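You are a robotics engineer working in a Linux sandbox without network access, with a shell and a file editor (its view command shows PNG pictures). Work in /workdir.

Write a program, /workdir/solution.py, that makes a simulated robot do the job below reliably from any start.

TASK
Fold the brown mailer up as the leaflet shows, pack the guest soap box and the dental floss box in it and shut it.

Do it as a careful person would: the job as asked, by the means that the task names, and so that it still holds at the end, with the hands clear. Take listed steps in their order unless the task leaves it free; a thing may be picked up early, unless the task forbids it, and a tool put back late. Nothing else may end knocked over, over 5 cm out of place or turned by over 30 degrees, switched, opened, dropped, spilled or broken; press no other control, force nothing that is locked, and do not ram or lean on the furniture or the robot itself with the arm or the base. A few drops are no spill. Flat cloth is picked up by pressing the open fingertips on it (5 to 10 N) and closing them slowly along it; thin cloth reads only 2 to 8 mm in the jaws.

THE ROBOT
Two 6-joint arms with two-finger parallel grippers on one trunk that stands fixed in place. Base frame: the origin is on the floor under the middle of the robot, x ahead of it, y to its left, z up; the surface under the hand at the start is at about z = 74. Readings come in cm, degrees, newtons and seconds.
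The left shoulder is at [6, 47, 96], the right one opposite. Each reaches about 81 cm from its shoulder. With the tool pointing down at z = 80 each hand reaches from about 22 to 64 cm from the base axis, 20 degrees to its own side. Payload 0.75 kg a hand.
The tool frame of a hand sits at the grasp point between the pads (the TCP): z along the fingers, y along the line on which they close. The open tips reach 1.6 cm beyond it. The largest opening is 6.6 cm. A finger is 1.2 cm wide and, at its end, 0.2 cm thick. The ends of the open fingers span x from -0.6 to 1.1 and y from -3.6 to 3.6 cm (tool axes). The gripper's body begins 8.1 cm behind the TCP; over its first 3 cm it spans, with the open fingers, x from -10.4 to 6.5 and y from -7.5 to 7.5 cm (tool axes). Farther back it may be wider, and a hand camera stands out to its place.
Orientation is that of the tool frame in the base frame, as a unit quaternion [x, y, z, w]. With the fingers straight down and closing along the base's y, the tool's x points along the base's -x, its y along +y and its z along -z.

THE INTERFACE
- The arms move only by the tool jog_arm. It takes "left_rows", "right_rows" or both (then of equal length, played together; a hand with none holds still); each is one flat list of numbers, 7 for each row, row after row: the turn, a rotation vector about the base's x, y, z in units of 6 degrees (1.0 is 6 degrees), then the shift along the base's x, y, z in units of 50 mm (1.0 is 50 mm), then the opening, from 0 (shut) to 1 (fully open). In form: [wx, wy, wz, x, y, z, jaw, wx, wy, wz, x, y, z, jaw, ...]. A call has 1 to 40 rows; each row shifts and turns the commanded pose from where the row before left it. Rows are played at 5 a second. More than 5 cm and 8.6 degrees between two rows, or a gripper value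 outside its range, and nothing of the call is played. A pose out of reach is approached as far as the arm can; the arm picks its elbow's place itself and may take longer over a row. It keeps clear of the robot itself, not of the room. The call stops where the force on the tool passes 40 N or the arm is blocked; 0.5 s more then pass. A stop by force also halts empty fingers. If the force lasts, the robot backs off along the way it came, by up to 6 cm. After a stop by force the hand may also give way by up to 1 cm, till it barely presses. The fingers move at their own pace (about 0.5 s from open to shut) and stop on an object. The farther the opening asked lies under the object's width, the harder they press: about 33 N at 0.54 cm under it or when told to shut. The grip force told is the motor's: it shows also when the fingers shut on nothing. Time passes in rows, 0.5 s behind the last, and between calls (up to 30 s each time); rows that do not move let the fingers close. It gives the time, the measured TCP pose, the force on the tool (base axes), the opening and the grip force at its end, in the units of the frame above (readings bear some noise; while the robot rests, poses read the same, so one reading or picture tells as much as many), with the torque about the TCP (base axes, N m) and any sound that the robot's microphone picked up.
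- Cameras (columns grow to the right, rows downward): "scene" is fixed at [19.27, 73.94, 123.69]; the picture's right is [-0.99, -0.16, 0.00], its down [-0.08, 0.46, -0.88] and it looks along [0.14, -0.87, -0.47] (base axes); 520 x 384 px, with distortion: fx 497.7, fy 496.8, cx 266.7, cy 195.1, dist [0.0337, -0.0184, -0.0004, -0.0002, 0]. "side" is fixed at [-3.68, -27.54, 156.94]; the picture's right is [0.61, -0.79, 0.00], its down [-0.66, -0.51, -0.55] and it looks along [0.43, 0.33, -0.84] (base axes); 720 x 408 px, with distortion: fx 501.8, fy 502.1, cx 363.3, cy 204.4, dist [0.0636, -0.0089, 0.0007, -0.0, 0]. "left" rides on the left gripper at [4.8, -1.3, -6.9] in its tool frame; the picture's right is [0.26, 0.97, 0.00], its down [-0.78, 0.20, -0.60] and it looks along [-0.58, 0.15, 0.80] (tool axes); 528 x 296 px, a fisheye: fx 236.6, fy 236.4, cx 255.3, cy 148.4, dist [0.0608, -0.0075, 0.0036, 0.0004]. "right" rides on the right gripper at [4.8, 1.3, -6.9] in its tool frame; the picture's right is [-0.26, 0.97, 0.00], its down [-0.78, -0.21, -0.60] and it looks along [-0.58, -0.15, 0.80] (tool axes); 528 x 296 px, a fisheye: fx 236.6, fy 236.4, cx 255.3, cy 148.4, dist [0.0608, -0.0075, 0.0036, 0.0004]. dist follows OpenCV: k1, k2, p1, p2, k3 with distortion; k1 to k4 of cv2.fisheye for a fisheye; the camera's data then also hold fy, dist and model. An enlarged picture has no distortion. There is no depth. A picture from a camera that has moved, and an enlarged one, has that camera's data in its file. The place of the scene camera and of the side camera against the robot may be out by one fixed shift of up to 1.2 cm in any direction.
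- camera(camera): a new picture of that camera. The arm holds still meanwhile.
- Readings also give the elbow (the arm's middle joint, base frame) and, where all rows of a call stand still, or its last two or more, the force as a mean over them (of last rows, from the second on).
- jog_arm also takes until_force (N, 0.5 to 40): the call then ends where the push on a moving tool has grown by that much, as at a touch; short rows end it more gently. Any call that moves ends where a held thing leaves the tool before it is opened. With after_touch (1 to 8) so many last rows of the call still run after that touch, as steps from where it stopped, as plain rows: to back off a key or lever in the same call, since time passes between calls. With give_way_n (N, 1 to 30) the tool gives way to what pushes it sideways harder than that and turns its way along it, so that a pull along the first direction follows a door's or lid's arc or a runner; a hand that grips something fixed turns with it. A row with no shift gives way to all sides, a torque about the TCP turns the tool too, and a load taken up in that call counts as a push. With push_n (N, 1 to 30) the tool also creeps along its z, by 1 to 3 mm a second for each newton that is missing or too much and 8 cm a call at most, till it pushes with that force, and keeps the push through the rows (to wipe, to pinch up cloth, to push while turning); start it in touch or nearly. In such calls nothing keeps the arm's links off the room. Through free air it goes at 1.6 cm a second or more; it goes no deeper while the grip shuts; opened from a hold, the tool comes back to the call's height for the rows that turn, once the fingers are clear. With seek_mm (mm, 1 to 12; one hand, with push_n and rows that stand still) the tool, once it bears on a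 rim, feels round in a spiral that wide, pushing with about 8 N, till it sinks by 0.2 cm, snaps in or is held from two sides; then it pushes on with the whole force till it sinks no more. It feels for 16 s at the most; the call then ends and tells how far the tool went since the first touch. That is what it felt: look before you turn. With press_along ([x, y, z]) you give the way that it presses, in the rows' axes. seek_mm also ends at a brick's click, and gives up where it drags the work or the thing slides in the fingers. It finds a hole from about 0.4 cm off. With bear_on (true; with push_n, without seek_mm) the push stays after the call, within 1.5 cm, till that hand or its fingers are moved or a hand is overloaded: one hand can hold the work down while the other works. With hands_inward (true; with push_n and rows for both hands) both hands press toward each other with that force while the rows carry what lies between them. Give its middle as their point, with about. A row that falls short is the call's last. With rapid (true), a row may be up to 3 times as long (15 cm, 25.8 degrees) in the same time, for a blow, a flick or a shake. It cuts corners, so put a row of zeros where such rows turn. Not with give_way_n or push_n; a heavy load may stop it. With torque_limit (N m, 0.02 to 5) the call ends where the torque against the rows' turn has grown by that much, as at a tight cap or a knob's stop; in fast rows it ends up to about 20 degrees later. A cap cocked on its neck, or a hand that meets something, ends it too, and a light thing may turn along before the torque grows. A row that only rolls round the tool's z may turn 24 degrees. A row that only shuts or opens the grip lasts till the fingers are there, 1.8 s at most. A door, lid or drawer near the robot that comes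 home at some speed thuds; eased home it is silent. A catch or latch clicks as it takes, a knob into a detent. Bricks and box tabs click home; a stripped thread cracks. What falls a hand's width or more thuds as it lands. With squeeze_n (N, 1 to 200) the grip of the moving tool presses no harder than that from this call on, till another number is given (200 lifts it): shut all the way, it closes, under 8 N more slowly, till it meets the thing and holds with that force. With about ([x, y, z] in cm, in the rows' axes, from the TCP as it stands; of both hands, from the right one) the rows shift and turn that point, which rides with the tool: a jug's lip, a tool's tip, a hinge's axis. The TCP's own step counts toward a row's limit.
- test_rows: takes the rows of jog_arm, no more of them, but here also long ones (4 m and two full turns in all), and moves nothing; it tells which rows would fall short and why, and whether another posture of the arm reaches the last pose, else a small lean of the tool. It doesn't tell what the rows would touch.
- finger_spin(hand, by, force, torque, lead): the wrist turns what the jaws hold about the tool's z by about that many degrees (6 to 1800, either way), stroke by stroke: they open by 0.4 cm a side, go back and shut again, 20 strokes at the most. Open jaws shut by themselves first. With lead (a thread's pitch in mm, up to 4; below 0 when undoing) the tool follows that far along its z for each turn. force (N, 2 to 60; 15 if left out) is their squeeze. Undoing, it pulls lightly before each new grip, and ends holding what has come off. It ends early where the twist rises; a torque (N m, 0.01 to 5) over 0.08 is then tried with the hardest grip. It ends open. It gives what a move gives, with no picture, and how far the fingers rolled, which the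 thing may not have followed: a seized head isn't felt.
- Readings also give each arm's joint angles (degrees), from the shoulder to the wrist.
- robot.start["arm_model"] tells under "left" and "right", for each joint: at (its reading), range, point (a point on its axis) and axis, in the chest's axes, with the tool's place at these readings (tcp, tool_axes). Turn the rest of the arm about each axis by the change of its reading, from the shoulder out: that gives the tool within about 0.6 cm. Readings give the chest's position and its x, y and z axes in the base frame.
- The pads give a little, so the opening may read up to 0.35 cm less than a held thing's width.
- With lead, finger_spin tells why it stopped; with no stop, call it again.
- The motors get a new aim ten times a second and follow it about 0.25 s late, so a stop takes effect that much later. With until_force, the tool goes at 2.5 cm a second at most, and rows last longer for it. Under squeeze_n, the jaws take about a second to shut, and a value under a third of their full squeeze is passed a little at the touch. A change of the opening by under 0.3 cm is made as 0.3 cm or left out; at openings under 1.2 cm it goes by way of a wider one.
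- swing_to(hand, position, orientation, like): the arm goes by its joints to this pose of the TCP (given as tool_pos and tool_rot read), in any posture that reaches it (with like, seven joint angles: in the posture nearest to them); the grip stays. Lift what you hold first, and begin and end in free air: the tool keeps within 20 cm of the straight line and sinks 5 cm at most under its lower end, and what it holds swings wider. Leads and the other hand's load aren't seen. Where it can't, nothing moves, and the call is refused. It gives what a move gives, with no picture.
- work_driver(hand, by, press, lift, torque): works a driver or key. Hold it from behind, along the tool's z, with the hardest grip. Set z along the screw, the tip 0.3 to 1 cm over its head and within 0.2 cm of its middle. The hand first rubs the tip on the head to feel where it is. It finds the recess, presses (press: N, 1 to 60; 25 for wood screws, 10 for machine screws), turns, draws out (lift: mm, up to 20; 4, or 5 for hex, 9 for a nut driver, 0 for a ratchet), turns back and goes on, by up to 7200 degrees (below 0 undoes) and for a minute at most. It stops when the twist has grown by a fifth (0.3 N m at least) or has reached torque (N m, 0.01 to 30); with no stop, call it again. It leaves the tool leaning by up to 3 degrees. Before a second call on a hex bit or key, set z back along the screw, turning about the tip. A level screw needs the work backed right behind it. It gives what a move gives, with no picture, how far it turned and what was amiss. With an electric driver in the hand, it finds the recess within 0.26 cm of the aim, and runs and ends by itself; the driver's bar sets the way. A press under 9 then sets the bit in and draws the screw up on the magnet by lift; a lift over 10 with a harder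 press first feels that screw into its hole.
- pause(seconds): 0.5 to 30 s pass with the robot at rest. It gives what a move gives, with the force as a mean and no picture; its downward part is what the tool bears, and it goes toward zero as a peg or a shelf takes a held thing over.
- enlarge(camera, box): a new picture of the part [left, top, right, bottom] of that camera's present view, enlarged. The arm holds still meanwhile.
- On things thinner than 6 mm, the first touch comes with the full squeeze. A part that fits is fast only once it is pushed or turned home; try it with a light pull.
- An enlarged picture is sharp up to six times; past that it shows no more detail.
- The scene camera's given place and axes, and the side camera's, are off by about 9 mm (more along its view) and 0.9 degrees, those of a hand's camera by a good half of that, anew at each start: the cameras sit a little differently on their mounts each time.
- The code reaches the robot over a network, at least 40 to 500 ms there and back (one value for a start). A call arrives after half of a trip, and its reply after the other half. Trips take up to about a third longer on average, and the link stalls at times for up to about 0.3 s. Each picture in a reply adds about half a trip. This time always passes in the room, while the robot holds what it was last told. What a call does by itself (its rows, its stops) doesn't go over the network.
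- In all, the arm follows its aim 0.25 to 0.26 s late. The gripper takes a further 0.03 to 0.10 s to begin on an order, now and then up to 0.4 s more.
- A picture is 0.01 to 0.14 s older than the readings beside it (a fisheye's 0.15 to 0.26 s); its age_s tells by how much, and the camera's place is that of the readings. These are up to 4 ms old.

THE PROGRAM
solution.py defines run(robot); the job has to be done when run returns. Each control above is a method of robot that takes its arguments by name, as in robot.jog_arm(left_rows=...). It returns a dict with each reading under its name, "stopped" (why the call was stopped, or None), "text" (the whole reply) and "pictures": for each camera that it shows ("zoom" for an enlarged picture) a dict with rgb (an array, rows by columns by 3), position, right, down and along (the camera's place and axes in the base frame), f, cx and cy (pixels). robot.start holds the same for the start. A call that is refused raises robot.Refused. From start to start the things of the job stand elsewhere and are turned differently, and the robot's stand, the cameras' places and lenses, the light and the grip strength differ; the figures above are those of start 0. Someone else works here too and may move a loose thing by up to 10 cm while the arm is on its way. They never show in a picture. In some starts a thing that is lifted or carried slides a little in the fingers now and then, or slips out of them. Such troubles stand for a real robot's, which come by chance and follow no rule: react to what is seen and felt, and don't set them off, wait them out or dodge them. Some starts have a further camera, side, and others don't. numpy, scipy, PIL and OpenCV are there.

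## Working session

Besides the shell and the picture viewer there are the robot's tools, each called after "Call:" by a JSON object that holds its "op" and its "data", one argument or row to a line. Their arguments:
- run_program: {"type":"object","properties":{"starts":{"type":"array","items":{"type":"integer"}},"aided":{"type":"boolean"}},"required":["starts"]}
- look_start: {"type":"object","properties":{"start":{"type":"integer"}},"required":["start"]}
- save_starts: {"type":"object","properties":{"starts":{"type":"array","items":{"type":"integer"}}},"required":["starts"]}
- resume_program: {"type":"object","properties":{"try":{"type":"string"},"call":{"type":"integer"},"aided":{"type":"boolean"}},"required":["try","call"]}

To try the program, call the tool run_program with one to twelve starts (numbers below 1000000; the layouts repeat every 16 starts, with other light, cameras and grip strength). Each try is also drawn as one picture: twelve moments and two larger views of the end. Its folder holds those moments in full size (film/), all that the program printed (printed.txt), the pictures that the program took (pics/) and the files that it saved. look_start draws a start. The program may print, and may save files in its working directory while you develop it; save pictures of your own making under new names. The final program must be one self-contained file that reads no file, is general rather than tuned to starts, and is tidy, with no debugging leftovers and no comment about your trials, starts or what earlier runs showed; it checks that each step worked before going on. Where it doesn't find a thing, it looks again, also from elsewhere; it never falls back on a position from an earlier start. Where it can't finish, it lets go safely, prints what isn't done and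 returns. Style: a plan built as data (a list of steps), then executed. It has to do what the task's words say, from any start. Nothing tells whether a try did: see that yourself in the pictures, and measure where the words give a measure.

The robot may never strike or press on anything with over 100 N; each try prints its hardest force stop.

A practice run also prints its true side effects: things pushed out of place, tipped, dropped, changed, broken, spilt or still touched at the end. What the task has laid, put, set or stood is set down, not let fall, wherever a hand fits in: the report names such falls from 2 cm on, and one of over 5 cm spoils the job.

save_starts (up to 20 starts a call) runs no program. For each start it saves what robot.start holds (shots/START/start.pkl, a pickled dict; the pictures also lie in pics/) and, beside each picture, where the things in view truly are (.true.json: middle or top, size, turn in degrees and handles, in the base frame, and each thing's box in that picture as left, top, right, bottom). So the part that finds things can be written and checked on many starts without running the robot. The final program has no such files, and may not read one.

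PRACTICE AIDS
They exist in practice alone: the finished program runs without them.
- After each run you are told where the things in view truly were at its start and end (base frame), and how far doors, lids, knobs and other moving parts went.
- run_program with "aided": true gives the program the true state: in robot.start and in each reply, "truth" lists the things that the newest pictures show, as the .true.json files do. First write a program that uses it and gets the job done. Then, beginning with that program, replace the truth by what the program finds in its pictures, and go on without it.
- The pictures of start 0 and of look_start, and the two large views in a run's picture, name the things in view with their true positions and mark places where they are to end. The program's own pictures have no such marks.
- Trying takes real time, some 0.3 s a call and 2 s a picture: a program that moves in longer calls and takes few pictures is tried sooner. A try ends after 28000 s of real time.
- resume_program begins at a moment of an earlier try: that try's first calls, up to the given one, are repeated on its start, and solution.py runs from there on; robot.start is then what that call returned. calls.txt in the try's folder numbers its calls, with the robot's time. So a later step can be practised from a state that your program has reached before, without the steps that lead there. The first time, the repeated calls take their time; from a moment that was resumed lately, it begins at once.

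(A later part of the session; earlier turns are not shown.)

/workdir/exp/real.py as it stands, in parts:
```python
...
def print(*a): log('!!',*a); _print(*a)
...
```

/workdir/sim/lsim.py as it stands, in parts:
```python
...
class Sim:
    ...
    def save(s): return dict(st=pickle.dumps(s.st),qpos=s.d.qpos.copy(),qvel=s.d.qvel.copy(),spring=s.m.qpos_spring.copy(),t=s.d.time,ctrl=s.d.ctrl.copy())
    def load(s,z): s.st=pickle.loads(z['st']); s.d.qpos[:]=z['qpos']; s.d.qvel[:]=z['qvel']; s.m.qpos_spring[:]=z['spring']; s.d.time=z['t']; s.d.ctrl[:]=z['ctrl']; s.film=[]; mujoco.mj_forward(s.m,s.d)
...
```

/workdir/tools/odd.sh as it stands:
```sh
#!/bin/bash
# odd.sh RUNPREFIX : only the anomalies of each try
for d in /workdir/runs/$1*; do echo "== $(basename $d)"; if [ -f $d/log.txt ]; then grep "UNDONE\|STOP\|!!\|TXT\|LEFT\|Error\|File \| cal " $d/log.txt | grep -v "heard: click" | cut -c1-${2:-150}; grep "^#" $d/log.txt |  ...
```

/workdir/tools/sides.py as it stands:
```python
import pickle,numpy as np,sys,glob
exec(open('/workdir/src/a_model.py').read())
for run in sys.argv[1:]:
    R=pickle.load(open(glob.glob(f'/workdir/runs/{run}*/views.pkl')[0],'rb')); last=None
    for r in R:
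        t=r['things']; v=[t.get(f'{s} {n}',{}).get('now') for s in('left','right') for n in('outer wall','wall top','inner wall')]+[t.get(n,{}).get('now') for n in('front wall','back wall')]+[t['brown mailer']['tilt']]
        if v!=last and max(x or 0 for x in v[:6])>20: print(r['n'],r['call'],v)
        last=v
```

View /workdir/runs/072_start5/film.png

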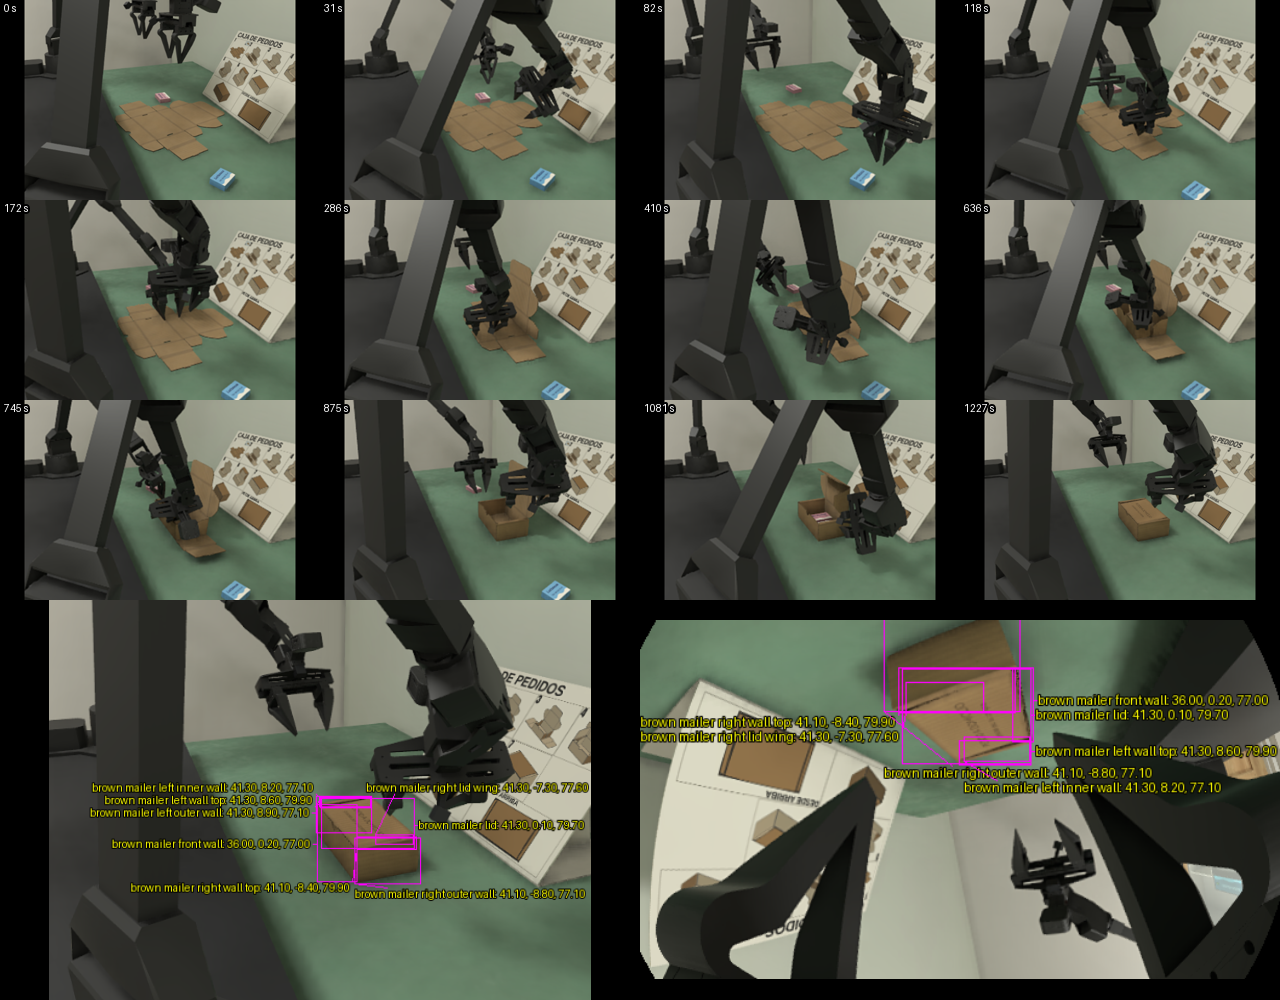

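```bash
cd /workdir && cp -r src keep/src_072; grep -A8 "^#20 " runs/072_start5/log.txt | cut -c1-170; grep -A4 "^#2 " runs/072_start5/log.txt | cut -c1-170; echo; grep -A9 "^#22 " runs/072_start4/log.txt | cut -c1-170; python3 tools/sides.py 072_start5 | sed -n 1,8p; grep -h click runs/072*/log.txt; grep -h "roll " runs/072*/log.txt | cut -c1-50
```

```text
#20 [16] lift right side t675 c339 M 40.7 0.0 -0.8 |  
#21 [20] raise left side t718 c360 M 40.7 0.4 -0.5 | lo=43 
      err M -0.1 -0.1 0.0 | lt=-8 li=8 share 0.84
#22 [21] roll left side in t758 c377 M 40.8 0.3 -1.0 | lfe=82 lo=48 lt=42 li=60 UNDONE
   TXT call 383 heard: click
      err M -0.1 -0.1 -0.2 | lfe=-10 lt=8 li=-8 share 0.73
#23 [21] roll left side in t792 c389 M 41.0 0.1 -2.2 | lbe=82 lo=92 lt=90 li=90 
      err M -0.1 -0.2 0.3 | lbe=-8 lfe=-10 lt=8 li=-8 share 0.63
      err M -0.1 -0.3 0.1 | lbe=-8 lfe=-10 lt=9 li=-8 share 0.69
#2 [1] slide guest soap box aside t68 c56 M 33.4 3.6 12.0 |  [42.8 34.3] 
#3 [2] slide dental floss box aside t90 c70 M 33.4 3.6 12.0 |  [ 38.6 -28.8] UNDONE
#4 [2] slide dental floss box aside t112 c84 M 33.4 3.6 12.0 |  [ 38.9 -33.8] 
#5 [3] line mailer up t126 c93 M 32.1 0.0 2.5 |  
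#6 [4] lift left back ear t158 c112 M 32.3 0.2 2.7 | lbe=17 

#22 [24] pack guest soap box t726 c395 M 41.1 -0.3 0.5 |  [41.4  2.7] 
      spot [ 44.6 -33.2] err [ 0.9 -0.3] 89
!! Trouble with "pack the dental floss box": the dental floss box is not where it was
      err M 0.7 -0.3 0.5 | rt=7 ri=-8 share 0.79
#23 [25] pack dental floss box t748 c411 M 41.1 -0.3 0.5 |  [ 49.9 -33.5] UNDONE
      err M 0.7 -0.3 0.6 | rt=7 ri=-8 share 0.79
#24 [25] pack dental floss box t796 c442 M 41.1 -0.3 0.6 |  [41.6 -3.1] 
      err M 0.8 -0.3 0.1 | rt=7 share 0.75
      err M 0.7 -0.3 0.7 | rt=7 share 0.70
#25 [26] bend tuck flap t832 c462 M 41.2 -0.7 1.7 | tuck=60 
20 360 [43.0, 1.4, 1.4, 3.4, 1.1, 11.1, 86.5, 85.7, 0]
21 377 [46.2, 50.9, 51.9, 3.4, 1.1, 11.1, 87.0, 85.4, 0]
22 389 [89.6, 81.5, 97.7, 3.4, 1.0, 11.1, 87.6, 88.4, 1]
23 400 [89.6, 81.5, 97.7, 3.3, 1.0, 11.1, 90.6, 88.5, 0]
23 409 [89.6, 81.5, 97.7, 79.2, 1.4, 11.4, 90.7, 88.6, 0]
24 422 [89.6, 81.5, 97.7, 89.6, 80.7, 98.5, 90.7, 89.3, 0]
25 427 [89.6, 81.5, 97.7, 89.6, 80.7, 98.5, 90.7, 89.4, 0]
27 492 [90.4, 94.2, 85.1, 89.6, 80.7, 98.5, 90.6, 89.4, 0]
   TXT call 335 heard: click
   TXT call 368 heard: click
   TXT call 324 heard: click
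   TXT call 355 heard: click
   TXT call 383 heard: click
   TXT call 416 heard: click
   TXT call 339 heard: click
   TXT call 371 heard: click
#21 [21] roll left side in t622 c341 M 40.8 0.2 1.
#23 [23] roll right side in t693 c374 M 40.5 0.0 4
#19 [21] roll left side in t602 c329 M 41.0 -0.2 0
#21 [23] roll right side in t673 c361 M 40.9 -0.0 
#22 [21] roll left side in t758 c377 M 40.8 0.3 -1
#23 [21] roll left side in t792 c389 M 41.0 0.1 -2
#25 [23] roll right side in t871 c422 M 40.9 0.0 -
#22 [21] roll left side in t631 c345 M 40.6 0.3 -0
#24 [23] roll right side in t701 c377 M 40.6 0.1 0
```

```bash
cd /workdir && export OMP_NUM_THREADS=1 && cat > tools/spots.py <<'EOF'
import sys,pickle,glob,numpy as np
from PIL import Image
R=pickle.load(open(glob.glob(f'/workdir/runs/{sys.argv[1]}')[0]+'/views.pkl','rb')); a,b=int(sys.argv[2]),int(sys.argv[3]); ims=[]
for r in R:
    if r['kind']=='spot' and a<=r['call']<=b:
        t=r['things'].get(r['name'],{}); print(r['call'],r['name'][:6],t.get('centre'),t.get('yaw'),t.get('tilt'),r['near']); ims.append(r['views'][0][0]['rgb'])
while len(ims)%2: ims.append(ims[0]*0)
Image.fromarray(np.vstack([np.hstack(ims[i:i+2]) for i in range(0,len(ims),2)])).save('/workdir/view/a.png')
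EOF
python3 tools/spots.py 072_start4 396 425
```

```text
398 dental [49.5, -33.3, 74.8] -31.0 0 None
401 dental [49.5, -33.3, 74.8] -31.0 0 [ 50.05351275 -33.57542335  74.        ]
405 dental [43.7, -32.9, 74.8] -31.0 0 [ 49.91081332 -33.53971669  74.        ]
414 dental [43.7, -32.9, 74.8] -31.0 0 None
417 dental [43.7, -32.9, 74.8] -31.0 0 [ 44.2533118 -33.2507896  74.       ]
422 dental [43.7, -32.9, 74.8] -31.0 0 [ 44.09785089 -33.20311108  74.        ]
```

View /workdir/view/a.png

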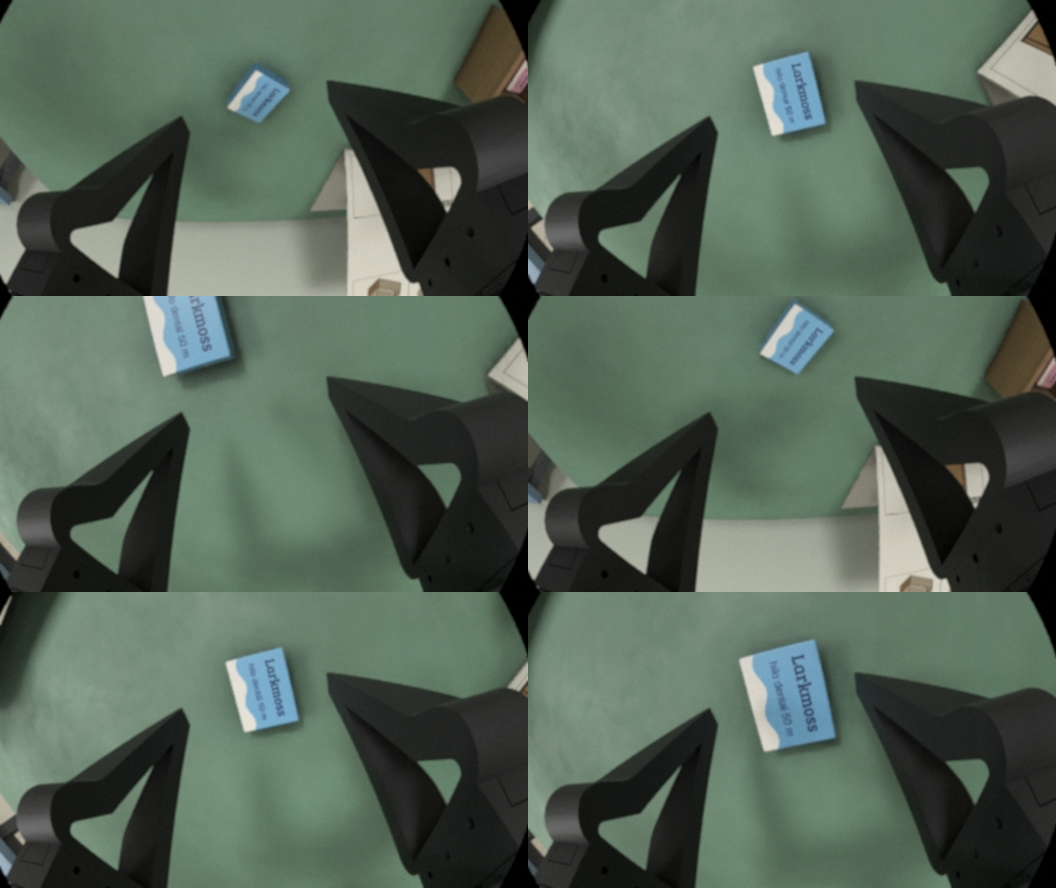

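Call:
{"op": "run_program", "data": {
  "starts": [1,3,6,8,9,10],
  "aided": true
}}

```text
start 1: the program ran to its end; ended at 1000 s after 543 calls; force stops 0; side effects: none; picture: runs/073_start1/film.png
truly, at the start (base frame, cm): brown mailer middle [32.8, 1.0, 74.1], turned -114.0 degrees; guest soap box middle [45.9, 35.8, 74.9], turned 141.0 degrees; brown mailer inside top [33.2, 0.8, 74.3], turned -114.0 degrees; dental floss box middle [29.4, -27.3, 74.8], turned 27.0 degrees; brown mailer left front ear middle [30.0, 14.0, 74.1], turned to -0.0 degrees (shut 90.0, open 0.0); brown mailer left outer wall middle [37.7, 11.7, 74.1], turned to -0.0 degrees (shut 90.0, open 0.0); brown mailer right wall top middle [26.6, -12.7, 74.1], turned to -0.0 degrees (shut 90.0, open 0.0); brown mailer left wall top middle [39.0, 14.6, 74.1], turned to -0.0 degrees (shut 90.0, open 0.0); brown mailer right inner wall middle [25.3, -15.5, 74.1], turned to -0.0 degrees (shut 90.0, open 0.0); brown mailer right outer wall middle [27.9, -9.7, 74.1], turned to -0.0 degrees (shut 90.0, open 0.0); brown mailer left inner wall middle [40.3, 17.5, 74.1], turned to -0.0 degrees (shut 90.0, open 0.0); brown mailer right front ear middle [21.1, -5.5, 74.1], turned to -0.0 degrees (shut 90.0, open 0.0); brown mailer right back ear middle [35.5, -12.1, 74.1], turned to 0.0 degrees (shut 90.0, open 0.0); brown mailer front wall middle [25.5, 4.3, 74.1], turned to 0.0 degrees (shut 90.0, open 0.0); brown mailer left back ear middle [44.4, 7.5, 74.1], turned to 0.0 degrees (shut 90.0, open 0.0); brown mailer right lid wing middle [43.3, -14.6, 74.1], turned to 0.0 degrees (shut 90.0, open 0.0)
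truly, at the end (base frame, cm): brown mailer middle [40.6, 0.1, 74.1], turned -89.0 degrees; guest soap box middle [41.1, 2.9, 75.2], turned 1.0 degrees; brown mailer inside top [41.0, 0.1, 74.3], turned -89.0 degrees; dental floss box middle [41.1, -2.7, 75.1], turned -179.0 degrees; brown mailer right wall top middle [40.8, -8.4, 79.9], turned to 94.3 degrees (shut 90.0, open 0.0); brown mailer left wall top middle [40.3, 8.6, 79.9], turned to 94.5 degrees (shut 90.0, open 0.0); brown mailer right outer wall middle [40.8, -8.7, 77.1], turned to 89.5 degrees (shut 90.0, open 0.0); brown mailer left outer wall middle [40.3, 9.0, 77.1], turned to 89.5 degrees (shut 90.0, open 0.0); brown mailer right front ear middle [37.9, -8.5, 76.9], turned to 89.4 degrees (shut 90.0, open 0.0); brown mailer left front ear middle [37.4, 8.5, 76.9], turned to 89.4 degrees (shut 90.0, open 0.0); brown mailer right inner wall middle [40.8, -8.0, 77.1], turned to 84.9 degrees (shut 90.0, open 0.0); brown mailer right lid wing middle [40.9, -7.3, 77.6], turned to 96.8 degrees (shut 90.0, open 0.0); brown mailer left inner wall middle [40.4, 8.2, 77.1], turned to 84.8 degrees (shut 90.0, open 0.0); brown mailer left lid wing middle [40.5, 7.6, 77.6], turned to 96.8 degrees (shut 90.0, open 0.0); brown mailer right back ear middle [43.6, -8.3, 76.9], turned to 89.5 degrees (shut 90.0, open 0.0); brown mailer left back ear middle [43.2, 8.7, 76.9], turned to 89.5 degrees (shut 90.0, open 0.0)
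truly, parts that move: brown mailer left front ear turns from 90 (shut) to 0 (open) degrees: -0 at the start, -37.9 to 147.5 on the way, 89.4 at the end; brown mailer left outer wall turns from 90 (shut) to 0 (open) degrees: -0 at the start, -0 to 90.5 on the way, 89.5 at the end; brown mailer right wall top turns from 90 (shut) to 0 (open) degrees: -0 at the start, -0 to 94.3 on the way, 94.3 at the end; brown mailer left wall top turns from 90 (shut) to 0 (open) degrees: -0 at the start, -0.1 to 94.6 on the way, 94.5 at the end; brown mailer right inner wall turns from 90 (shut) to 0 (open) degrees: -0 at the start, -0 to 110.4 on the way, 84.9 at the end; brown mailer right outer wall turns from 90 (shut) to 0 (open) degrees: -0 at the start, -0 to 90.5 on the way, 89.5 at the end; brown mailer left inner wall turns from 90 (shut) to 0 (open) degrees: -0 at the start, -0 to 109.8 on the way, 84.8 at the end; brown mailer right front ear turns from 90 (shut) to 0 (open) degrees: -0 at the start, -39.1 to 149.4 on the way, 89.4 at the end

start 3: the program ran to its end; ended at 1397 s after 717 calls; force stops 2, the hardest at 41 N; side effects: none; picture: runs/073_start3/film.png
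truly, at the start (base frame, cm): brown mailer middle [43.6, 0.8, 74.1], turned -157.0 degrees; guest soap box middle [67.2, 34.4, 74.9], turned 73.0 degrees; brown mailer inside top [43.8, 0.5, 74.3], turned -157.0 degrees; dental floss box middle [26.8, -20.0, 74.8], turned -71.0 degrees; brown mailer right back ear middle [36.8, -10.6, 74.1], turned to 0.0 degrees (shut 90.0, open 0.0); brown mailer right wall top middle [29.8, -5.0, 74.1], turned to -0.0 degrees (shut 90.0, open 0.0); brown mailer right outer wall middle [32.8, -3.7, 74.1], turned to -0.0 degrees (shut 90.0, open 0.0); brown mailer right inner wall middle [26.9, -6.2, 74.1], turned to -0.0 degrees (shut 90.0, open 0.0); brown mailer right lid wing middle [40.8, -17.7, 74.1], turned to 0.0 degrees (shut 90.0, open 0.0); brown mailer back wall middle [46.8, -6.6, 74.1], turned to -0.0 degrees (shut 90.0, open 0.0); brown mailer right front ear middle [30.7, 3.9, 74.1], turned to -0.0 degrees (shut 90.0, open 0.0); brown mailer lid middle [49.8, -13.9, 74.1], turned to -0.0 degrees (shut 90.0, open 0.0); brown mailer front wall middle [40.5, 8.2, 74.1], turned to 0.0 degrees (shut 90.0, open 0.0); brown mailer left front ear middle [50.4, 12.3, 74.1], turned to -0.0 degrees (shut 90.0, open 0.0); brown mailer tuck flap middle [52.8, -20.8, 74.1], turned to -0.0 degrees (shut 90.0, open 0.0); brown mailer left back ear middle [56.6, -2.3, 74.1], turned to 0.0 degrees (shut 90.0, open 0.0)
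truly, at the end (base frame, cm): brown mailer middle [42.5, -1.3, 74.1], turned -87.0 degrees; guest soap box middle [42.7, 1.6, 75.2], turned 3.0 degrees; brown mailer inside top [42.9, -1.3, 74.3], turned -87.0 degrees; dental floss box middle [43.0, -4.1, 75.1], turned 3.0 degrees; brown mailer right wall top middle [42.9, -9.8, 79.9], turned to 94.3 degrees (shut 90.0, open 0.0); brown mailer left wall top middle [42.1, 7.2, 79.9], turned to 94.3 degrees (shut 90.0, open 0.0); brown mailer right outer wall middle [42.9, -10.1, 77.1], turned to 89.5 degrees (shut 90.0, open 0.0); brown mailer right front ear middle [40.0, -9.9, 76.9], turned to 89.4 degrees (shut 90.0, open 0.0); brown mailer left outer wall middle [42.1, 7.5, 77.1], turned to 89.5 degrees (shut 90.0, open 0.0); brown mailer right inner wall middle [42.9, -9.4, 77.1], turned to 84.9 degrees (shut 90.0, open 0.0); brown mailer right lid wing middle [43.0, -8.7, 77.6], turned to 96.8 degrees (shut 90.0, open 0.0); brown mailer left front ear middle [39.1, 7.1, 76.9], turned to 89.4 degrees (shut 90.0, open 0.0); brown mailer left inner wall middle [42.1, 6.8, 77.1], turned to 85.0 degrees (shut 90.0, open 0.0); brown mailer left lid wing middle [42.2, 6.2, 77.6], turned to 96.8 degrees (shut 90.0, open 0.0); brown mailer right back ear middle [45.8, -9.7, 76.9], turned to 89.5 degrees (shut 90.0, open 0.0); brown mailer left back ear middle [44.9, 7.3, 76.9], turned to 89.5 degrees (shut 90.0, open 0.0)
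truly, parts that move: brown mailer right back ear turns from 90 (shut) to 0 (open) degrees: 0 at the start, -34.1 to 144.7 on the way, 89.5 at the end; brown mailer right wall top turns from 90 (shut) to 0 (open) degrees: -0 at the start, -0 to 94.3 on the way, 94.3 at the end; brown mailer right outer wall turns from 90 (shut) to 0 (open) degrees: -0 at the start, -0 to 90.4 on the way, 89.5 at the end; brown mailer right inner wall turns from 90 (shut) to 0 (open) degrees: -0 at the start, -0 to 108.7 on the way, 84.9 at the end; brown mailer right lid wing turns from 90 (shut) to 0 (open) degrees: 0 at the start, -19.1 to 165.3 on the way, 96.8 at the end; brown mailer back wall turns from 90 (shut) to 0 (open) degrees: -0 at the start, -0 to 91.3 on the way, 91.2 at the end; brown mailer right front ear turns from 90 (shut) to 0 (open) degrees: -0 at the start, -37.1 to 149.7 on the way, 89.4 at the end; brown mailer lid turns from 90 (shut) to 0 (open) degrees: -0 at the start, -1.5 to 91.4 on the way, 91.4 at the end
Trouble with "lift the right side": stopped in row 11 (right hand): the force on the tool passed its limit at 40 N (the readings are from after the stop); the commanded pose is now the measured one
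Trouble with "lift the right side": stopped in row 11 (right hand): the force on the tool passed its limit at 41 N (the readings are from after the stop); the commanded pose is now the measured one

start 6: the program ran to its end; ended at 1195 s after 538 calls; force stops 0; side effects: none; picture: runs/073_start6/film.png
truly, at the start (base frame, cm): brown mailer middle [32.1, -5.0, 74.1], turned -96.0 degrees; guest soap box middle [46.5, 18.6, 74.9], turned 88.0 degrees; brown mailer inside top [32.5, -5.1, 74.3], turned -96.0 degrees; dental floss box middle [26.6, -31.5, 74.8], turned 8.0 degrees; brown mailer right wall top middle [30.7, -19.9, 74.1], turned to -0.0 degrees (shut 90.0, open 0.0); brown mailer right back ear middle [39.0, -16.5, 74.1], turned to 0.0 degrees (shut 90.0, open 0.0); brown mailer right inner wall middle [30.4, -23.1, 74.1], turned to -0.0 degrees (shut 90.0, open 0.0); brown mailer right outer wall middle [31.0, -16.7, 74.1], turned to -0.0 degrees (shut 90.0, open 0.0); brown mailer right lid wing middle [47.1, -16.3, 74.1], turned to 0.0 degrees (shut 90.0, open 0.0); brown mailer right front ear middle [23.2, -14.9, 74.1], turned to -0.0 degrees (shut 90.0, open 0.0); brown mailer back wall middle [40.2, -5.8, 74.1], turned to -0.0 degrees (shut 90.0, open 0.0); brown mailer left front ear middle [25.3, 6.4, 74.1], turned to -0.0 degrees (shut 90.0, open 0.0); brown mailer left outer wall middle [33.3, 6.7, 74.1], turned to -0.0 degrees (shut 90.0, open 0.0); brown mailer left wall top middle [33.6, 9.9, 74.1], turned to -0.0 degrees (shut 90.0, open 0.0); brown mailer front wall middle [24.2, -4.2, 74.1], turned to 0.0 degrees (shut 90.0, open 0.0); brown mailer lid middle [48.0, -6.6, 74.1], turned to -0.0 degrees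 (shut 90.0, open 0.0)
truly, at the end (base frame, cm): brown mailer middle [40.3, 0.0, 74.1], turned -88.0 degrees; guest soap box middle [40.6, 2.8, 75.2], turned 1.0 degrees; brown mailer inside top [40.7, 0.0, 74.3], turned -88.0 degrees; dental floss box middle [40.8, -2.6, 75.1], turned -178.0 degrees; brown mailer right wall top middle [40.6, -8.5, 79.9], turned to 94.3 degrees (shut 90.0, open 0.0); brown mailer left wall top middle [40.0, 8.5, 79.9], turned to 94.3 degrees (shut 90.0, open 0.0); brown mailer right outer wall middle [40.6, -8.9, 77.1], turned to 89.5 degrees (shut 90.0, open 0.0); brown mailer left outer wall middle [40.0, 8.8, 77.1], turned to 89.5 degrees (shut 90.0, open 0.0); brown mailer right front ear middle [37.6, -8.6, 76.9], turned to 89.4 degrees (shut 90.0, open 0.0); brown mailer right lid wing middle [40.6, -7.5, 77.6], turned to 95.2 degrees (shut 90.0, open 0.0); brown mailer right inner wall middle [40.6, -8.2, 77.1], turned to 85.0 degrees (shut 90.0, open 0.0); brown mailer left inner wall middle [40.0, 8.1, 77.1], turned to 85.0 degrees (shut 90.0, open 0.0); brown mailer left lid wing middle [40.1, 7.4, 77.6], turned to 96.9 degrees (shut 90.0, open 0.0); brown mailer right back ear middle [43.4, -8.4, 76.9], turned to 89.5 degrees (shut 90.0, open 0.0); brown mailer left back ear middle [42.8, 8.6, 76.9], turned to 89.5 degrees (shut 90.0, open 0.0); brown mailer lid middle [40.3, 0.0, 79.7], turned to 91.4 degrees (shut 90.0, open 0.0)
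truly, parts that move: brown mailer right wall top turns from 90 (shut) to 0 (open) degrees: -0 at the start, -0 to 94.3 on the way, 94.3 at the end; brown mailer right back ear turns from 90 (shut) to 0 (open) degrees: 0 at the start, -35.2 to 144.9 on the way, 89.5 at the end; brown mailer right inner wall turns from 90 (shut) to 0 (open) degrees: -0 at the start, -0 to 109.4 on the way, 85 at the end; brown mailer right outer wall turns from 90 (shut) to 0 (open) degrees: -0 at the start, -0 to 90.4 on the way, 89.5 at the end; brown mailer right lid wing turns from 90 (shut) to 0 (open) degrees: 0 at the start, 0 to 163.4 on the way, 95.2 at the end; brown mailer right front ear turns from 90 (shut) to 0 (open) degrees: -0 at the start, -36 to 147.3 on the way, 89.4 at the end; brown mailer back wall turns from 90 (shut) to 0 (open) degrees: -0 at the start, -0 to 91.3 on the way, 91.2 at the end; brown mailer left front ear turns from 90 (shut) to 0 (open) degrees: -0 at the start, -36.3 to 147.6 on the way, 89.4 at the end

start 8: the program ran to its end; ended at 1097 s after 576 calls; force stops 0; side effects: none; picture: runs/073_start8/film.png
truly, at the start (base frame, cm): brown mailer middle [33.1, 7.1, 74.1], turned -77.0 degrees; guest soap box middle [53.9, 39.0, 74.9], turned 57.0 degrees; brown mailer inside top [33.4, 7.2, 74.3], turned -77.0 degrees; dental floss box middle [34.6, -19.8, 74.8], turned -174.0 degrees; brown mailer right outer wall middle [35.8, -4.3, 74.1], turned to -0.0 degrees (shut 90.0, open 0.0); brown mailer right wall top middle [36.5, -7.4, 74.1], turned to -0.0 degrees (shut 90.0, open 0.0); brown mailer right inner wall middle [37.3, -10.5, 74.1], turned to -0.0 degrees (shut 90.0, open 0.0); brown mailer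 right front ear middle [27.9, -5.1, 74.1], turned to -0.0 degrees (shut 90.0, open 0.0); brown mailer right back ear middle [43.2, -1.5, 74.1], turned to 0.0 degrees (shut 90.0, open 0.0); brown mailer front wall middle [25.3, 5.3, 74.1], turned to 0.0 degrees (shut 90.0, open 0.0); brown mailer back wall middle [40.9, 9.0, 74.1], turned to -0.0 degrees (shut 90.0, open 0.0); brown mailer left inner wall middle [28.9, 24.8, 74.1], turned to -0.0 degrees (shut 90.0, open 0.0); brown mailer left back ear middle [38.3, 19.4, 74.1], turned to 0.0 degrees (shut 90.0, open 0.0); brown mailer left wall top middle [29.6, 21.7, 74.1], turned to -0.0 degrees (shut 90.0, open 0.0); brown mailer right lid wing middle [50.9, 1.3, 74.1], turned to 0.0 degrees (shut 90.0, open 0.0); brown mailer left outer wall middle [30.3, 18.6, 74.1], turned to -0.0 degrees (shut 90.0, open 0.0)
truly, at the end (base frame, cm): brown mailer middle [40.9, 0.2, 74.1], turned -86.0 degrees; guest soap box middle [41.4, 3.1, 75.2], turned -175.0 degrees; brown mailer inside top [41.3, 0.2, 74.3], turned -86.0 degrees; dental floss box middle [41.7, -2.4, 75.1], turned 4.0 degrees; brown mailer right wall top middle [41.5, -8.3, 79.9], turned to 94.4 degrees (shut 90.0, open 0.0); brown mailer left wall top middle [40.2, 8.7, 79.9], turned to 94.4 degrees (shut 90.0, open 0.0); brown mailer right outer wall middle [41.5, -8.6, 77.1], turned to 89.5 degrees (shut 90.0, open 0.0); brown mailer right front ear middle [38.6, -8.5, 76.9], turned to 89.4 degrees (shut 90.0, open 0.0); brown mailer left outer wall middle [40.2, 9.0, 77.1], turned to 89.5 degrees (shut 90.0, open 0.0); brown mailer right inner wall middle [41.5, -7.9, 77.1], turned to 84.9 degrees (shut 90.0, open 0.0); brown mailer right lid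 wing middle [41.5, -7.2, 77.6], turned to 96.8 degrees (shut 90.0, open 0.0); brown mailer left front ear middle [37.3, 8.5, 76.9], turned to 89.4 degrees (shut 90.0, open 0.0); brown mailer left inner wall middle [40.3, 8.3, 77.1], turned to 84.9 degrees (shut 90.0, open 0.0); brown mailer left lid wing middle [40.4, 7.6, 77.6], turned to 96.8 degrees (shut 90.0, open 0.0); brown mailer right back ear middle [44.3, -8.1, 76.9], turned to 89.5 degrees (shut 90.0, open 0.0); brown mailer left back ear middle [43.1, 8.9, 76.9], turned to 89.5 degrees (shut 90.0, open 0.0)
truly, parts that move: brown mailer right outer wall turns from 90 (shut) to 0 (open) degrees: -0 at the start, -0 to 90.5 on the way, 89.5 at the end; brown mailer right wall top turns from 90 (shut) to 0 (open) degrees: -0 at the start, -0 to 94.4 on the way, 94.4 at the end; brown mailer right inner wall turns from 90 (shut) to 0 (open) degrees: -0 at the start, -0 to 110.6 on the way, 84.9 at the end; brown mailer right front ear turns from 90 (shut) to 0 (open) degrees: -0 at the start, -38 to 146.7 on the way, 89.4 at the end; brown mailer right back ear turns from 90 (shut) to 0 (open) degrees: 0 at the start, -37.7 to 148.8 on the way, 89.5 at the end; brown mailer front wall turns from 90 (shut) to 0 (open) degrees: 0 at the start, 0 to 150.7 on the way, 89.8 at the end; brown mailer back wall turns from 90 (shut) to 0 (open) degrees: -0 at the start, -0 to 91.3 on the way, 91.2 at the end; brown mailer left inner wall turns from 90 (shut) to 0 (open) degrees: -0 at the start, -0 to 98.6 on the way, 84.9 at the end

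start 9: the program ran to its end; ended at 1097 s after 540 calls; force stops 0; side effects: none; picture: runs/073_start9/film.png
truly, at the start (base frame, cm): brown mailer middle [34.1, -5.6, 74.1], turned -97.0 degrees; guest soap box middle [51.6, 15.1, 74.9], turned 171.0 degrees; brown mailer inside top [34.5, -5.6, 74.3], turned -97.0 degrees; dental floss box middle [39.5, -30.1, 74.8], turned 63.0 degrees; brown mailer left outer wall middle [35.6, 6.1, 74.1], turned to -0.0 degrees (shut 90.0, open 0.0); brown mailer left wall top middle [36.1, 9.3, 74.1], turned to -0.0 degrees (shut 90.0, open 0.0); brown mailer left inner wall middle [36.5, 12.4, 74.1], turned to -0.0 degrees (shut 90.0, open 0.0); brown mailer left front ear middle [27.7, 6.1, 74.1], turned to -0.0 degrees (shut 90.0, open 0.0); brown mailer left back ear middle [43.4, 4.1, 74.1], turned to 0.0 degrees (shut 90.0, open 0.0); brown mailer right inner wall middle [31.8, -23.6, 74.1], turned to -0.0 degrees (shut 90.0, open 0.0); brown mailer front wall middle [26.2, -4.6, 74.1], turned to 0.0 degrees (shut 90.0, open 0.0); brown mailer right wall top middle [32.2, -20.5, 74.1], turned to -0.0 degrees (shut 90.0, open 0.0); brown mailer right back ear middle [40.6, -17.3, 74.1], turned to 0.0 degrees (shut 90.0, open 0.0); brown mailer back wall middle [42.1, -6.6, 74.1], turned to -0.0 degrees (shut 90.0, open 0.0); brown mailer left lid wing middle [51.2, 2.1, 74.1], turned to 0.0 degrees (shut 90.0, open 0.0); brown mailer right lid wing middle [48.7, -17.4, 74.1], turned to 0.0 degrees (shut 90.0, open 0.0)
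truly, at the end (base frame, cm): brown mailer middle [40.6, -0.2, 74.1], turned -88.0 degrees; guest soap box middle [41.2, 2.6, 75.2], turned 1.0 degrees; brown mailer inside top [41.0, -0.2, 74.3], turned -88.0 degrees; dental floss box middle [41.4, -2.8, 75.1], turned -178.0 degrees; brown mailer right wall top middle [40.9, -8.8, 79.9], turned to 94.1 degrees (shut 90.0, open 0.0); brown mailer left wall top middle [40.4, 8.3, 79.9], turned to 94.2 degrees (shut 90.0, open 0.0); brown mailer right outer wall middle [40.9, -9.1, 77.1], turned to 89.5 degrees (shut 90.0, open 0.0); brown mailer right front ear middle [37.9, -8.8, 76.9], turned to 89.4 degrees (shut 90.0, open 0.0); brown mailer left outer wall middle [40.4, 8.6, 77.1], turned to 89.5 degrees (shut 90.0, open 0.0); brown mailer left front ear middle [37.5, 8.2, 76.9], turned to 89.4 degrees (shut 90.0, open 0.0); brown mailer right inner wall middle [40.8, -8.4, 77.1], turned to 85.2 degrees (shut 90.0, open 0.0); brown mailer right lid wing middle [40.9, -7.6, 77.6], turned to 98.1 degrees (shut 90.0, open 0.0); brown mailer left inner wall middle [40.4, 7.9, 77.1], turned to 85.0 degrees (shut 90.0, open 0.0); brown mailer left lid wing middle [40.5, 7.2, 77.6], turned to 96.0 degrees (shut 90.0, open 0.0); brown mailer right back ear middle [43.7, -8.7, 76.9], turned to 89.5 degrees (shut 90.0, open 0.0); brown mailer left back ear middle [43.2, 8.3, 76.9], turned to 89.5 degrees (shut 90.0, open 0.0)
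truly, parts that move: brown mailer left outer wall turns from 90 (shut) to 0 (open) degrees: -0 at the start, -0 to 90.5 on the way, 89.5 at the end; brown mailer left wall top turns from 90 (shut) to 0 (open) degrees: -0 at the start, -0 to 94.3 on the way, 94.2 at the end; brown mailer left inner wall turns from 90 (shut) to 0 (open) degrees: -0 at the start, -0 to 110.1 on the way, 85 at the end; brown mailer left front ear turns from 90 (shut) to 0 (open) degrees: -0 at the start, -37.2 to 148.8 on the way, 89.4 at the end; brown mailer left back ear turns from 90 (shut) to 0 (open) degrees: 0 at the start, -36.3 to 148 on the way, 89.5 at the end; brown mailer right inner wall turns from 90 (shut) to 0 (open) degrees: -0 at the start, -0 to 110.4 on the way, 85.2 at the end; brown mailer front wall turns from 90 (shut) to 0 (open) degrees: 0 at the start, 0 to 150.3 on the way, 89.2 at the end; brown mailer right wall top turns from 90 (shut) to 0 (open) degrees: -0 at the start, -0 to 94.1 on the way, 94.1 at the end

start 10: the program ran to its end; ended at 1012 s after 535 calls; force stops 0; side effects: none; picture: runs/073_start10/film.png
truly, at the start (base frame, cm): brown mailer middle [32.9, -10.9, 74.1], turned -54.0 degrees; guest soap box middle [41.5, 24.1, 74.9], turned -87.0 degrees; brown mailer inside top [33.2, -10.7, 74.3], turned -54.0 degrees; dental floss box middle [32.9, -35.7, 74.8], turned 74.0 degrees; brown mailer left back ear middle [33.1, 2.4, 74.1], turned to 0.0 degrees (shut 90.0, open 0.0); brown mailer left lid wing middle [40.2, 6.4, 74.1], turned to 0.0 degrees (shut 90.0, open 0.0); brown mailer left outer wall middle [26.1, -1.3, 74.1], turned to -0.0 degrees (shut 90.0, open 0.0); brown mailer back wall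 middle [39.5, -6.2, 74.1], turned to -0.0 degrees (shut 90.0, open 0.0); brown mailer left wall top middle [24.2, 1.3, 74.1], turned to -0.0 degrees (shut 90.0, open 0.0); brown mailer lid middle [45.9, -1.6, 74.1], turned to -0.0 degrees (shut 90.0, open 0.0); brown mailer left inner wall middle [22.4, 3.9, 74.1], turned to -0.0 degrees (shut 90.0, open 0.0); brown mailer right front ear middle [32.7, -24.2, 74.1], turned to -0.0 degrees (shut 90.0, open 0.0); brown mailer right inner wall middle [43.5, -25.6, 74.1], turned to -0.0 degrees (shut 90.0, open 0.0); brown mailer right wall top middle [41.6, -23.1, 74.1], turned to -0.0 degrees (shut 90.0, open 0.0); brown mailer right outer wall middle [39.7, -20.5, 74.1], turned to -0.0 degrees (shut 90.0, open 0.0); brown mailer tuck flap middle [52.0, 2.8, 74.1], turned to -0.0 degrees (shut 90.0, open 0.0)
truly, at the end (base frame, cm): brown mailer middle [40.5, 0.2, 74.1], turned -87.0 degrees; guest soap box middle [40.9, 3.0, 75.2], turned -178.0 degrees; brown mailer inside top [40.9, 0.2, 74.3], turned -87.0 degrees; dental floss box middle [41.1, -2.5, 75.1], turned -176.0 degrees; brown mailer left wall top middle [40.1, 8.7, 79.9], turned to 94.2 degrees (shut 90.0, open 0.0); brown mailer right wall top middle [41.0, -8.3, 79.9], turned to 94.6 degrees (shut 90.0, open 0.0); brown mailer left outer wall middle [40.0, 9.0, 77.1], turned to 89.5 degrees (shut 90.0, open 0.0); brown mailer right outer wall middle [41.0, -8.7, 77.1], turned to 89.5 degrees (shut 90.0, open 0.0); brown mailer left front ear middle [37.1, 8.5, 76.9], turned to 89.4 degrees (shut 90.0, open 0.0); brown mailer right front ear middle [38.1, -8.5, 76.9], turned to 89.4 degrees (shut 90.0, open 0.0); brown mailer left inner wall middle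 [40.1, 8.3, 77.1], turned to 85.1 degrees (shut 90.0, open 0.0); brown mailer left lid wing middle [40.2, 7.7, 77.6], turned to 95.7 degrees (shut 90.0, open 0.0); brown mailer right inner wall middle [41.0, -7.9, 77.1], turned to 84.7 degrees (shut 90.0, open 0.0); brown mailer right lid wing middle [41.1, -7.3, 77.6], turned to 96.0 degrees (shut 90.0, open 0.0); brown mailer left back ear middle [42.9, 8.8, 76.9], turned to 89.5 degrees (shut 90.0, open 0.0); brown mailer right back ear middle [43.8, -8.2, 76.9], turned to 89.5 degrees (shut 90.0, open 0.0)
truly, parts that move: brown mailer left back ear turns from 90 (shut) to 0 (open) degrees: 0 at the start, -35.6 to 148 on the way, 89.5 at the end; brown mailer left lid wing turns from 90 (shut) to 0 (open) degrees: 0 at the start, 0 to 164 on the way, 95.7 at the end; brown mailer left outer wall turns from 90 (shut) to 0 (open) degrees: -0 at the start, -0 to 90.4 on the way, 89.5 at the end; brown mailer back wall turns from 90 (shut) to 0 (open) degrees: -0 at the start, -0 to 91.3 on the way, 91.2 at the end; brown mailer left wall top turns from 90 (shut) to 0 (open) degrees: -0 at the start, -0 to 94.3 on the way, 94.2 at the end; brown mailer lid turns from 90 (shut) to 0 (open) degrees: -0 at the start, -1.1 to 91.4 on the way, 91.4 at the end; brown mailer left inner wall turns from 90 (shut) to 0 (open) degrees: -0 at the start, -0 to 110.5 on the way, 85.1 at the end; brown mailer right front ear turns from 90 (shut) to 0 (open) degrees: -0 at the start, -37.5 to 146.4 on the way, 89.4 at the end
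```

```bash
cd /workdir; tools/odd.sh 073
```

```text
== 073_start1
   cal [ 32.76   1.01 -24.99] err [-0.04  0.01 -0.99] share 0.87
#3 [3] line mailer up t62 c64 M 31.9 0.5 -7.8 |  UNDONE
#15 [16] lift right side t433 c251 M 40.8 -0.4 -1.2 | rt=4 UNDONE
#19 [19] lift left side t535 c304 M 40.9 0.0 -2.5 |  UNDONE
LEFT []
#34 [33] press lid shut t1000 c543 M 40.7 -0.0 1.7 | lid=90 
== 073_start10
   cal [ 32.73 -10.82  36.14] err [-0.17  0.08  0.14] share 0.86
#3 [3] line mailer up t66 c63 M 31.9 -2.8 20.3 |  UNDONE
#4 [3] line mailer up t77 c71 M 33.4 -0.8 7.2 |  UNDONE
#16 [16] lift right side t456 c255 M 40.8 -0.1 1.0 | front=96 UNDONE
LEFT []
#34 [33] press lid shut t1012 c535 M 40.4 0.3 3.6 | lid=89 
== 073_start3
   cal [ 44.4    0.51 -68.01] err [ 0.8  -0.29 -1.01] share 0.82
#4 [3] line mailer up t95 c79 M 45.2 0.5 -29.5 |  UNDONE
#5 [3] line mailer up t108 c87 M 44.0 -0.5 -5.9 |  UNDONE
#7 [4] lift left back ear t150 c115 M 44.1 -0.6 -1.6 |  UNDONE
#8 [4] lift left back ear t170 c125 M 44.2 -0.6 -1.6 |  UNDONE
#20 [16] lift right side t602 c322 M 44.2 -3.3 -0.0 |  UNDONE
   STOP call 326 stopped in row 11 (right hand): the force on the tool passed its limit at 40 N (the readings are from after the stop); the commanded 
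!! Trouble with "lift the right side": stopped in row 11 (right hand): the force on the tool passed its limit at 40 N (the readings are from after the
#21 [16] lift right side t621 c332 M 43.8 -2.5 -0.0 | lid=1 UNDONE
   STOP call 348 stopped in row 11 (right hand): the force on the tool passed its limit at 41 N (the readings are from after the stop); the commanded 
!! Trouble with "lift the right side": stopped in row 11 (right hand): the force on the tool passed its limit at 41 N (the readings are from after the
#22 [16] lift right side t654 c354 M 43.5 -2.1 -0.1 |  UNDONE
#26 [19] lift left side t778 c420 M 43.7 -1.9 -0.7 |  UNDONE
#29 [21] roll left side in t877 c466 M 43.4 -2.0 0.3 | lbe=71 lfe=73 lo=63 lt=44 li=61 UNDONE
#30 [21] roll left side in t915 c482 M 43.6 -2.4 -1.3 | lo=85 lt=90 li=90 UNDONE
#33 [23] roll right side in t1027 c535 M 43.5 -2.4 -1.5 | back=89 rbe=78 ro=59 rt=45 ri=62 UNDONE
LEFT []
#44 [33] press lid shut t1396 c717 M 43.3 -1.7 2.9 |  
== 073_start6
   cal [32.37 -5.13 -5.75] err [ 0.27 -0.13  0.25] share 0.86
#2 [1] slide guest soap box aside t77 c56 M 32.4 -5.1 -5.8 |  [42.1 13.2] UNDONE
LEFT []
#32 [33] press lid shut t1193 c538 M 40.6 -0.2 2.0 |  
== 073_start8
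   cal [33.23  7.28 13.18] err [0.13 0.18 0.18] share 0.83
#2 [2] slide dental floss box aside t54 c55 M 33.2 7.3 13.1 |  [ 34.8 -30. ] UNDONE
#15 [16] lift right side t452 c257 M 41.2 -0.1 2.0 |  UNDONE
#19 [19] lift left side t554 c308 M 41.1 0.2 1.1 | rw=-1 UNDONE
#24 [23] roll right side in t716 c385 M 41.0 -0.1 1.6 | rbe=79 rfe=80 ro=55 rt=46 ri=64 UNDONE
#34 [32] tuck flap in t1048 c557 M 41.1 0.5 3.9 | tuck=75 rw=93 UNDONE
LEFT []
#36 [33] press lid shut t1096 c576 M 41.0 0.3 3.7 | lid=91 
== 073_start9
   cal [34.2  -5.41 -7.04] err [ 0.1   0.19 -0.04] share 0.83
#15 [16] lift right side t478 c250 M 40.9 -0.3 -0.0 | ri=4 UNDONE
#19 [19] lift left side t588 c300 M 40.9 0.2 -1.6 |  UNDONE
LEFT []
#34 [33] press lid shut t1097 c540 M 40.7 -0.0 2.4 |  
```

```bash
cd /workdir; ls view | head -50; ls runs | head -8; ls runs/001*/pics | head -20
```

```text
a.png
b.png
mosaic.npy
scenes0.png
scenes1.png
002_start12
003_start12
004_start12
005_start12
006_start7
007_start1
008_start1
009_start1ls: cannot access 'runs/001*/pics': No such file or directory
```

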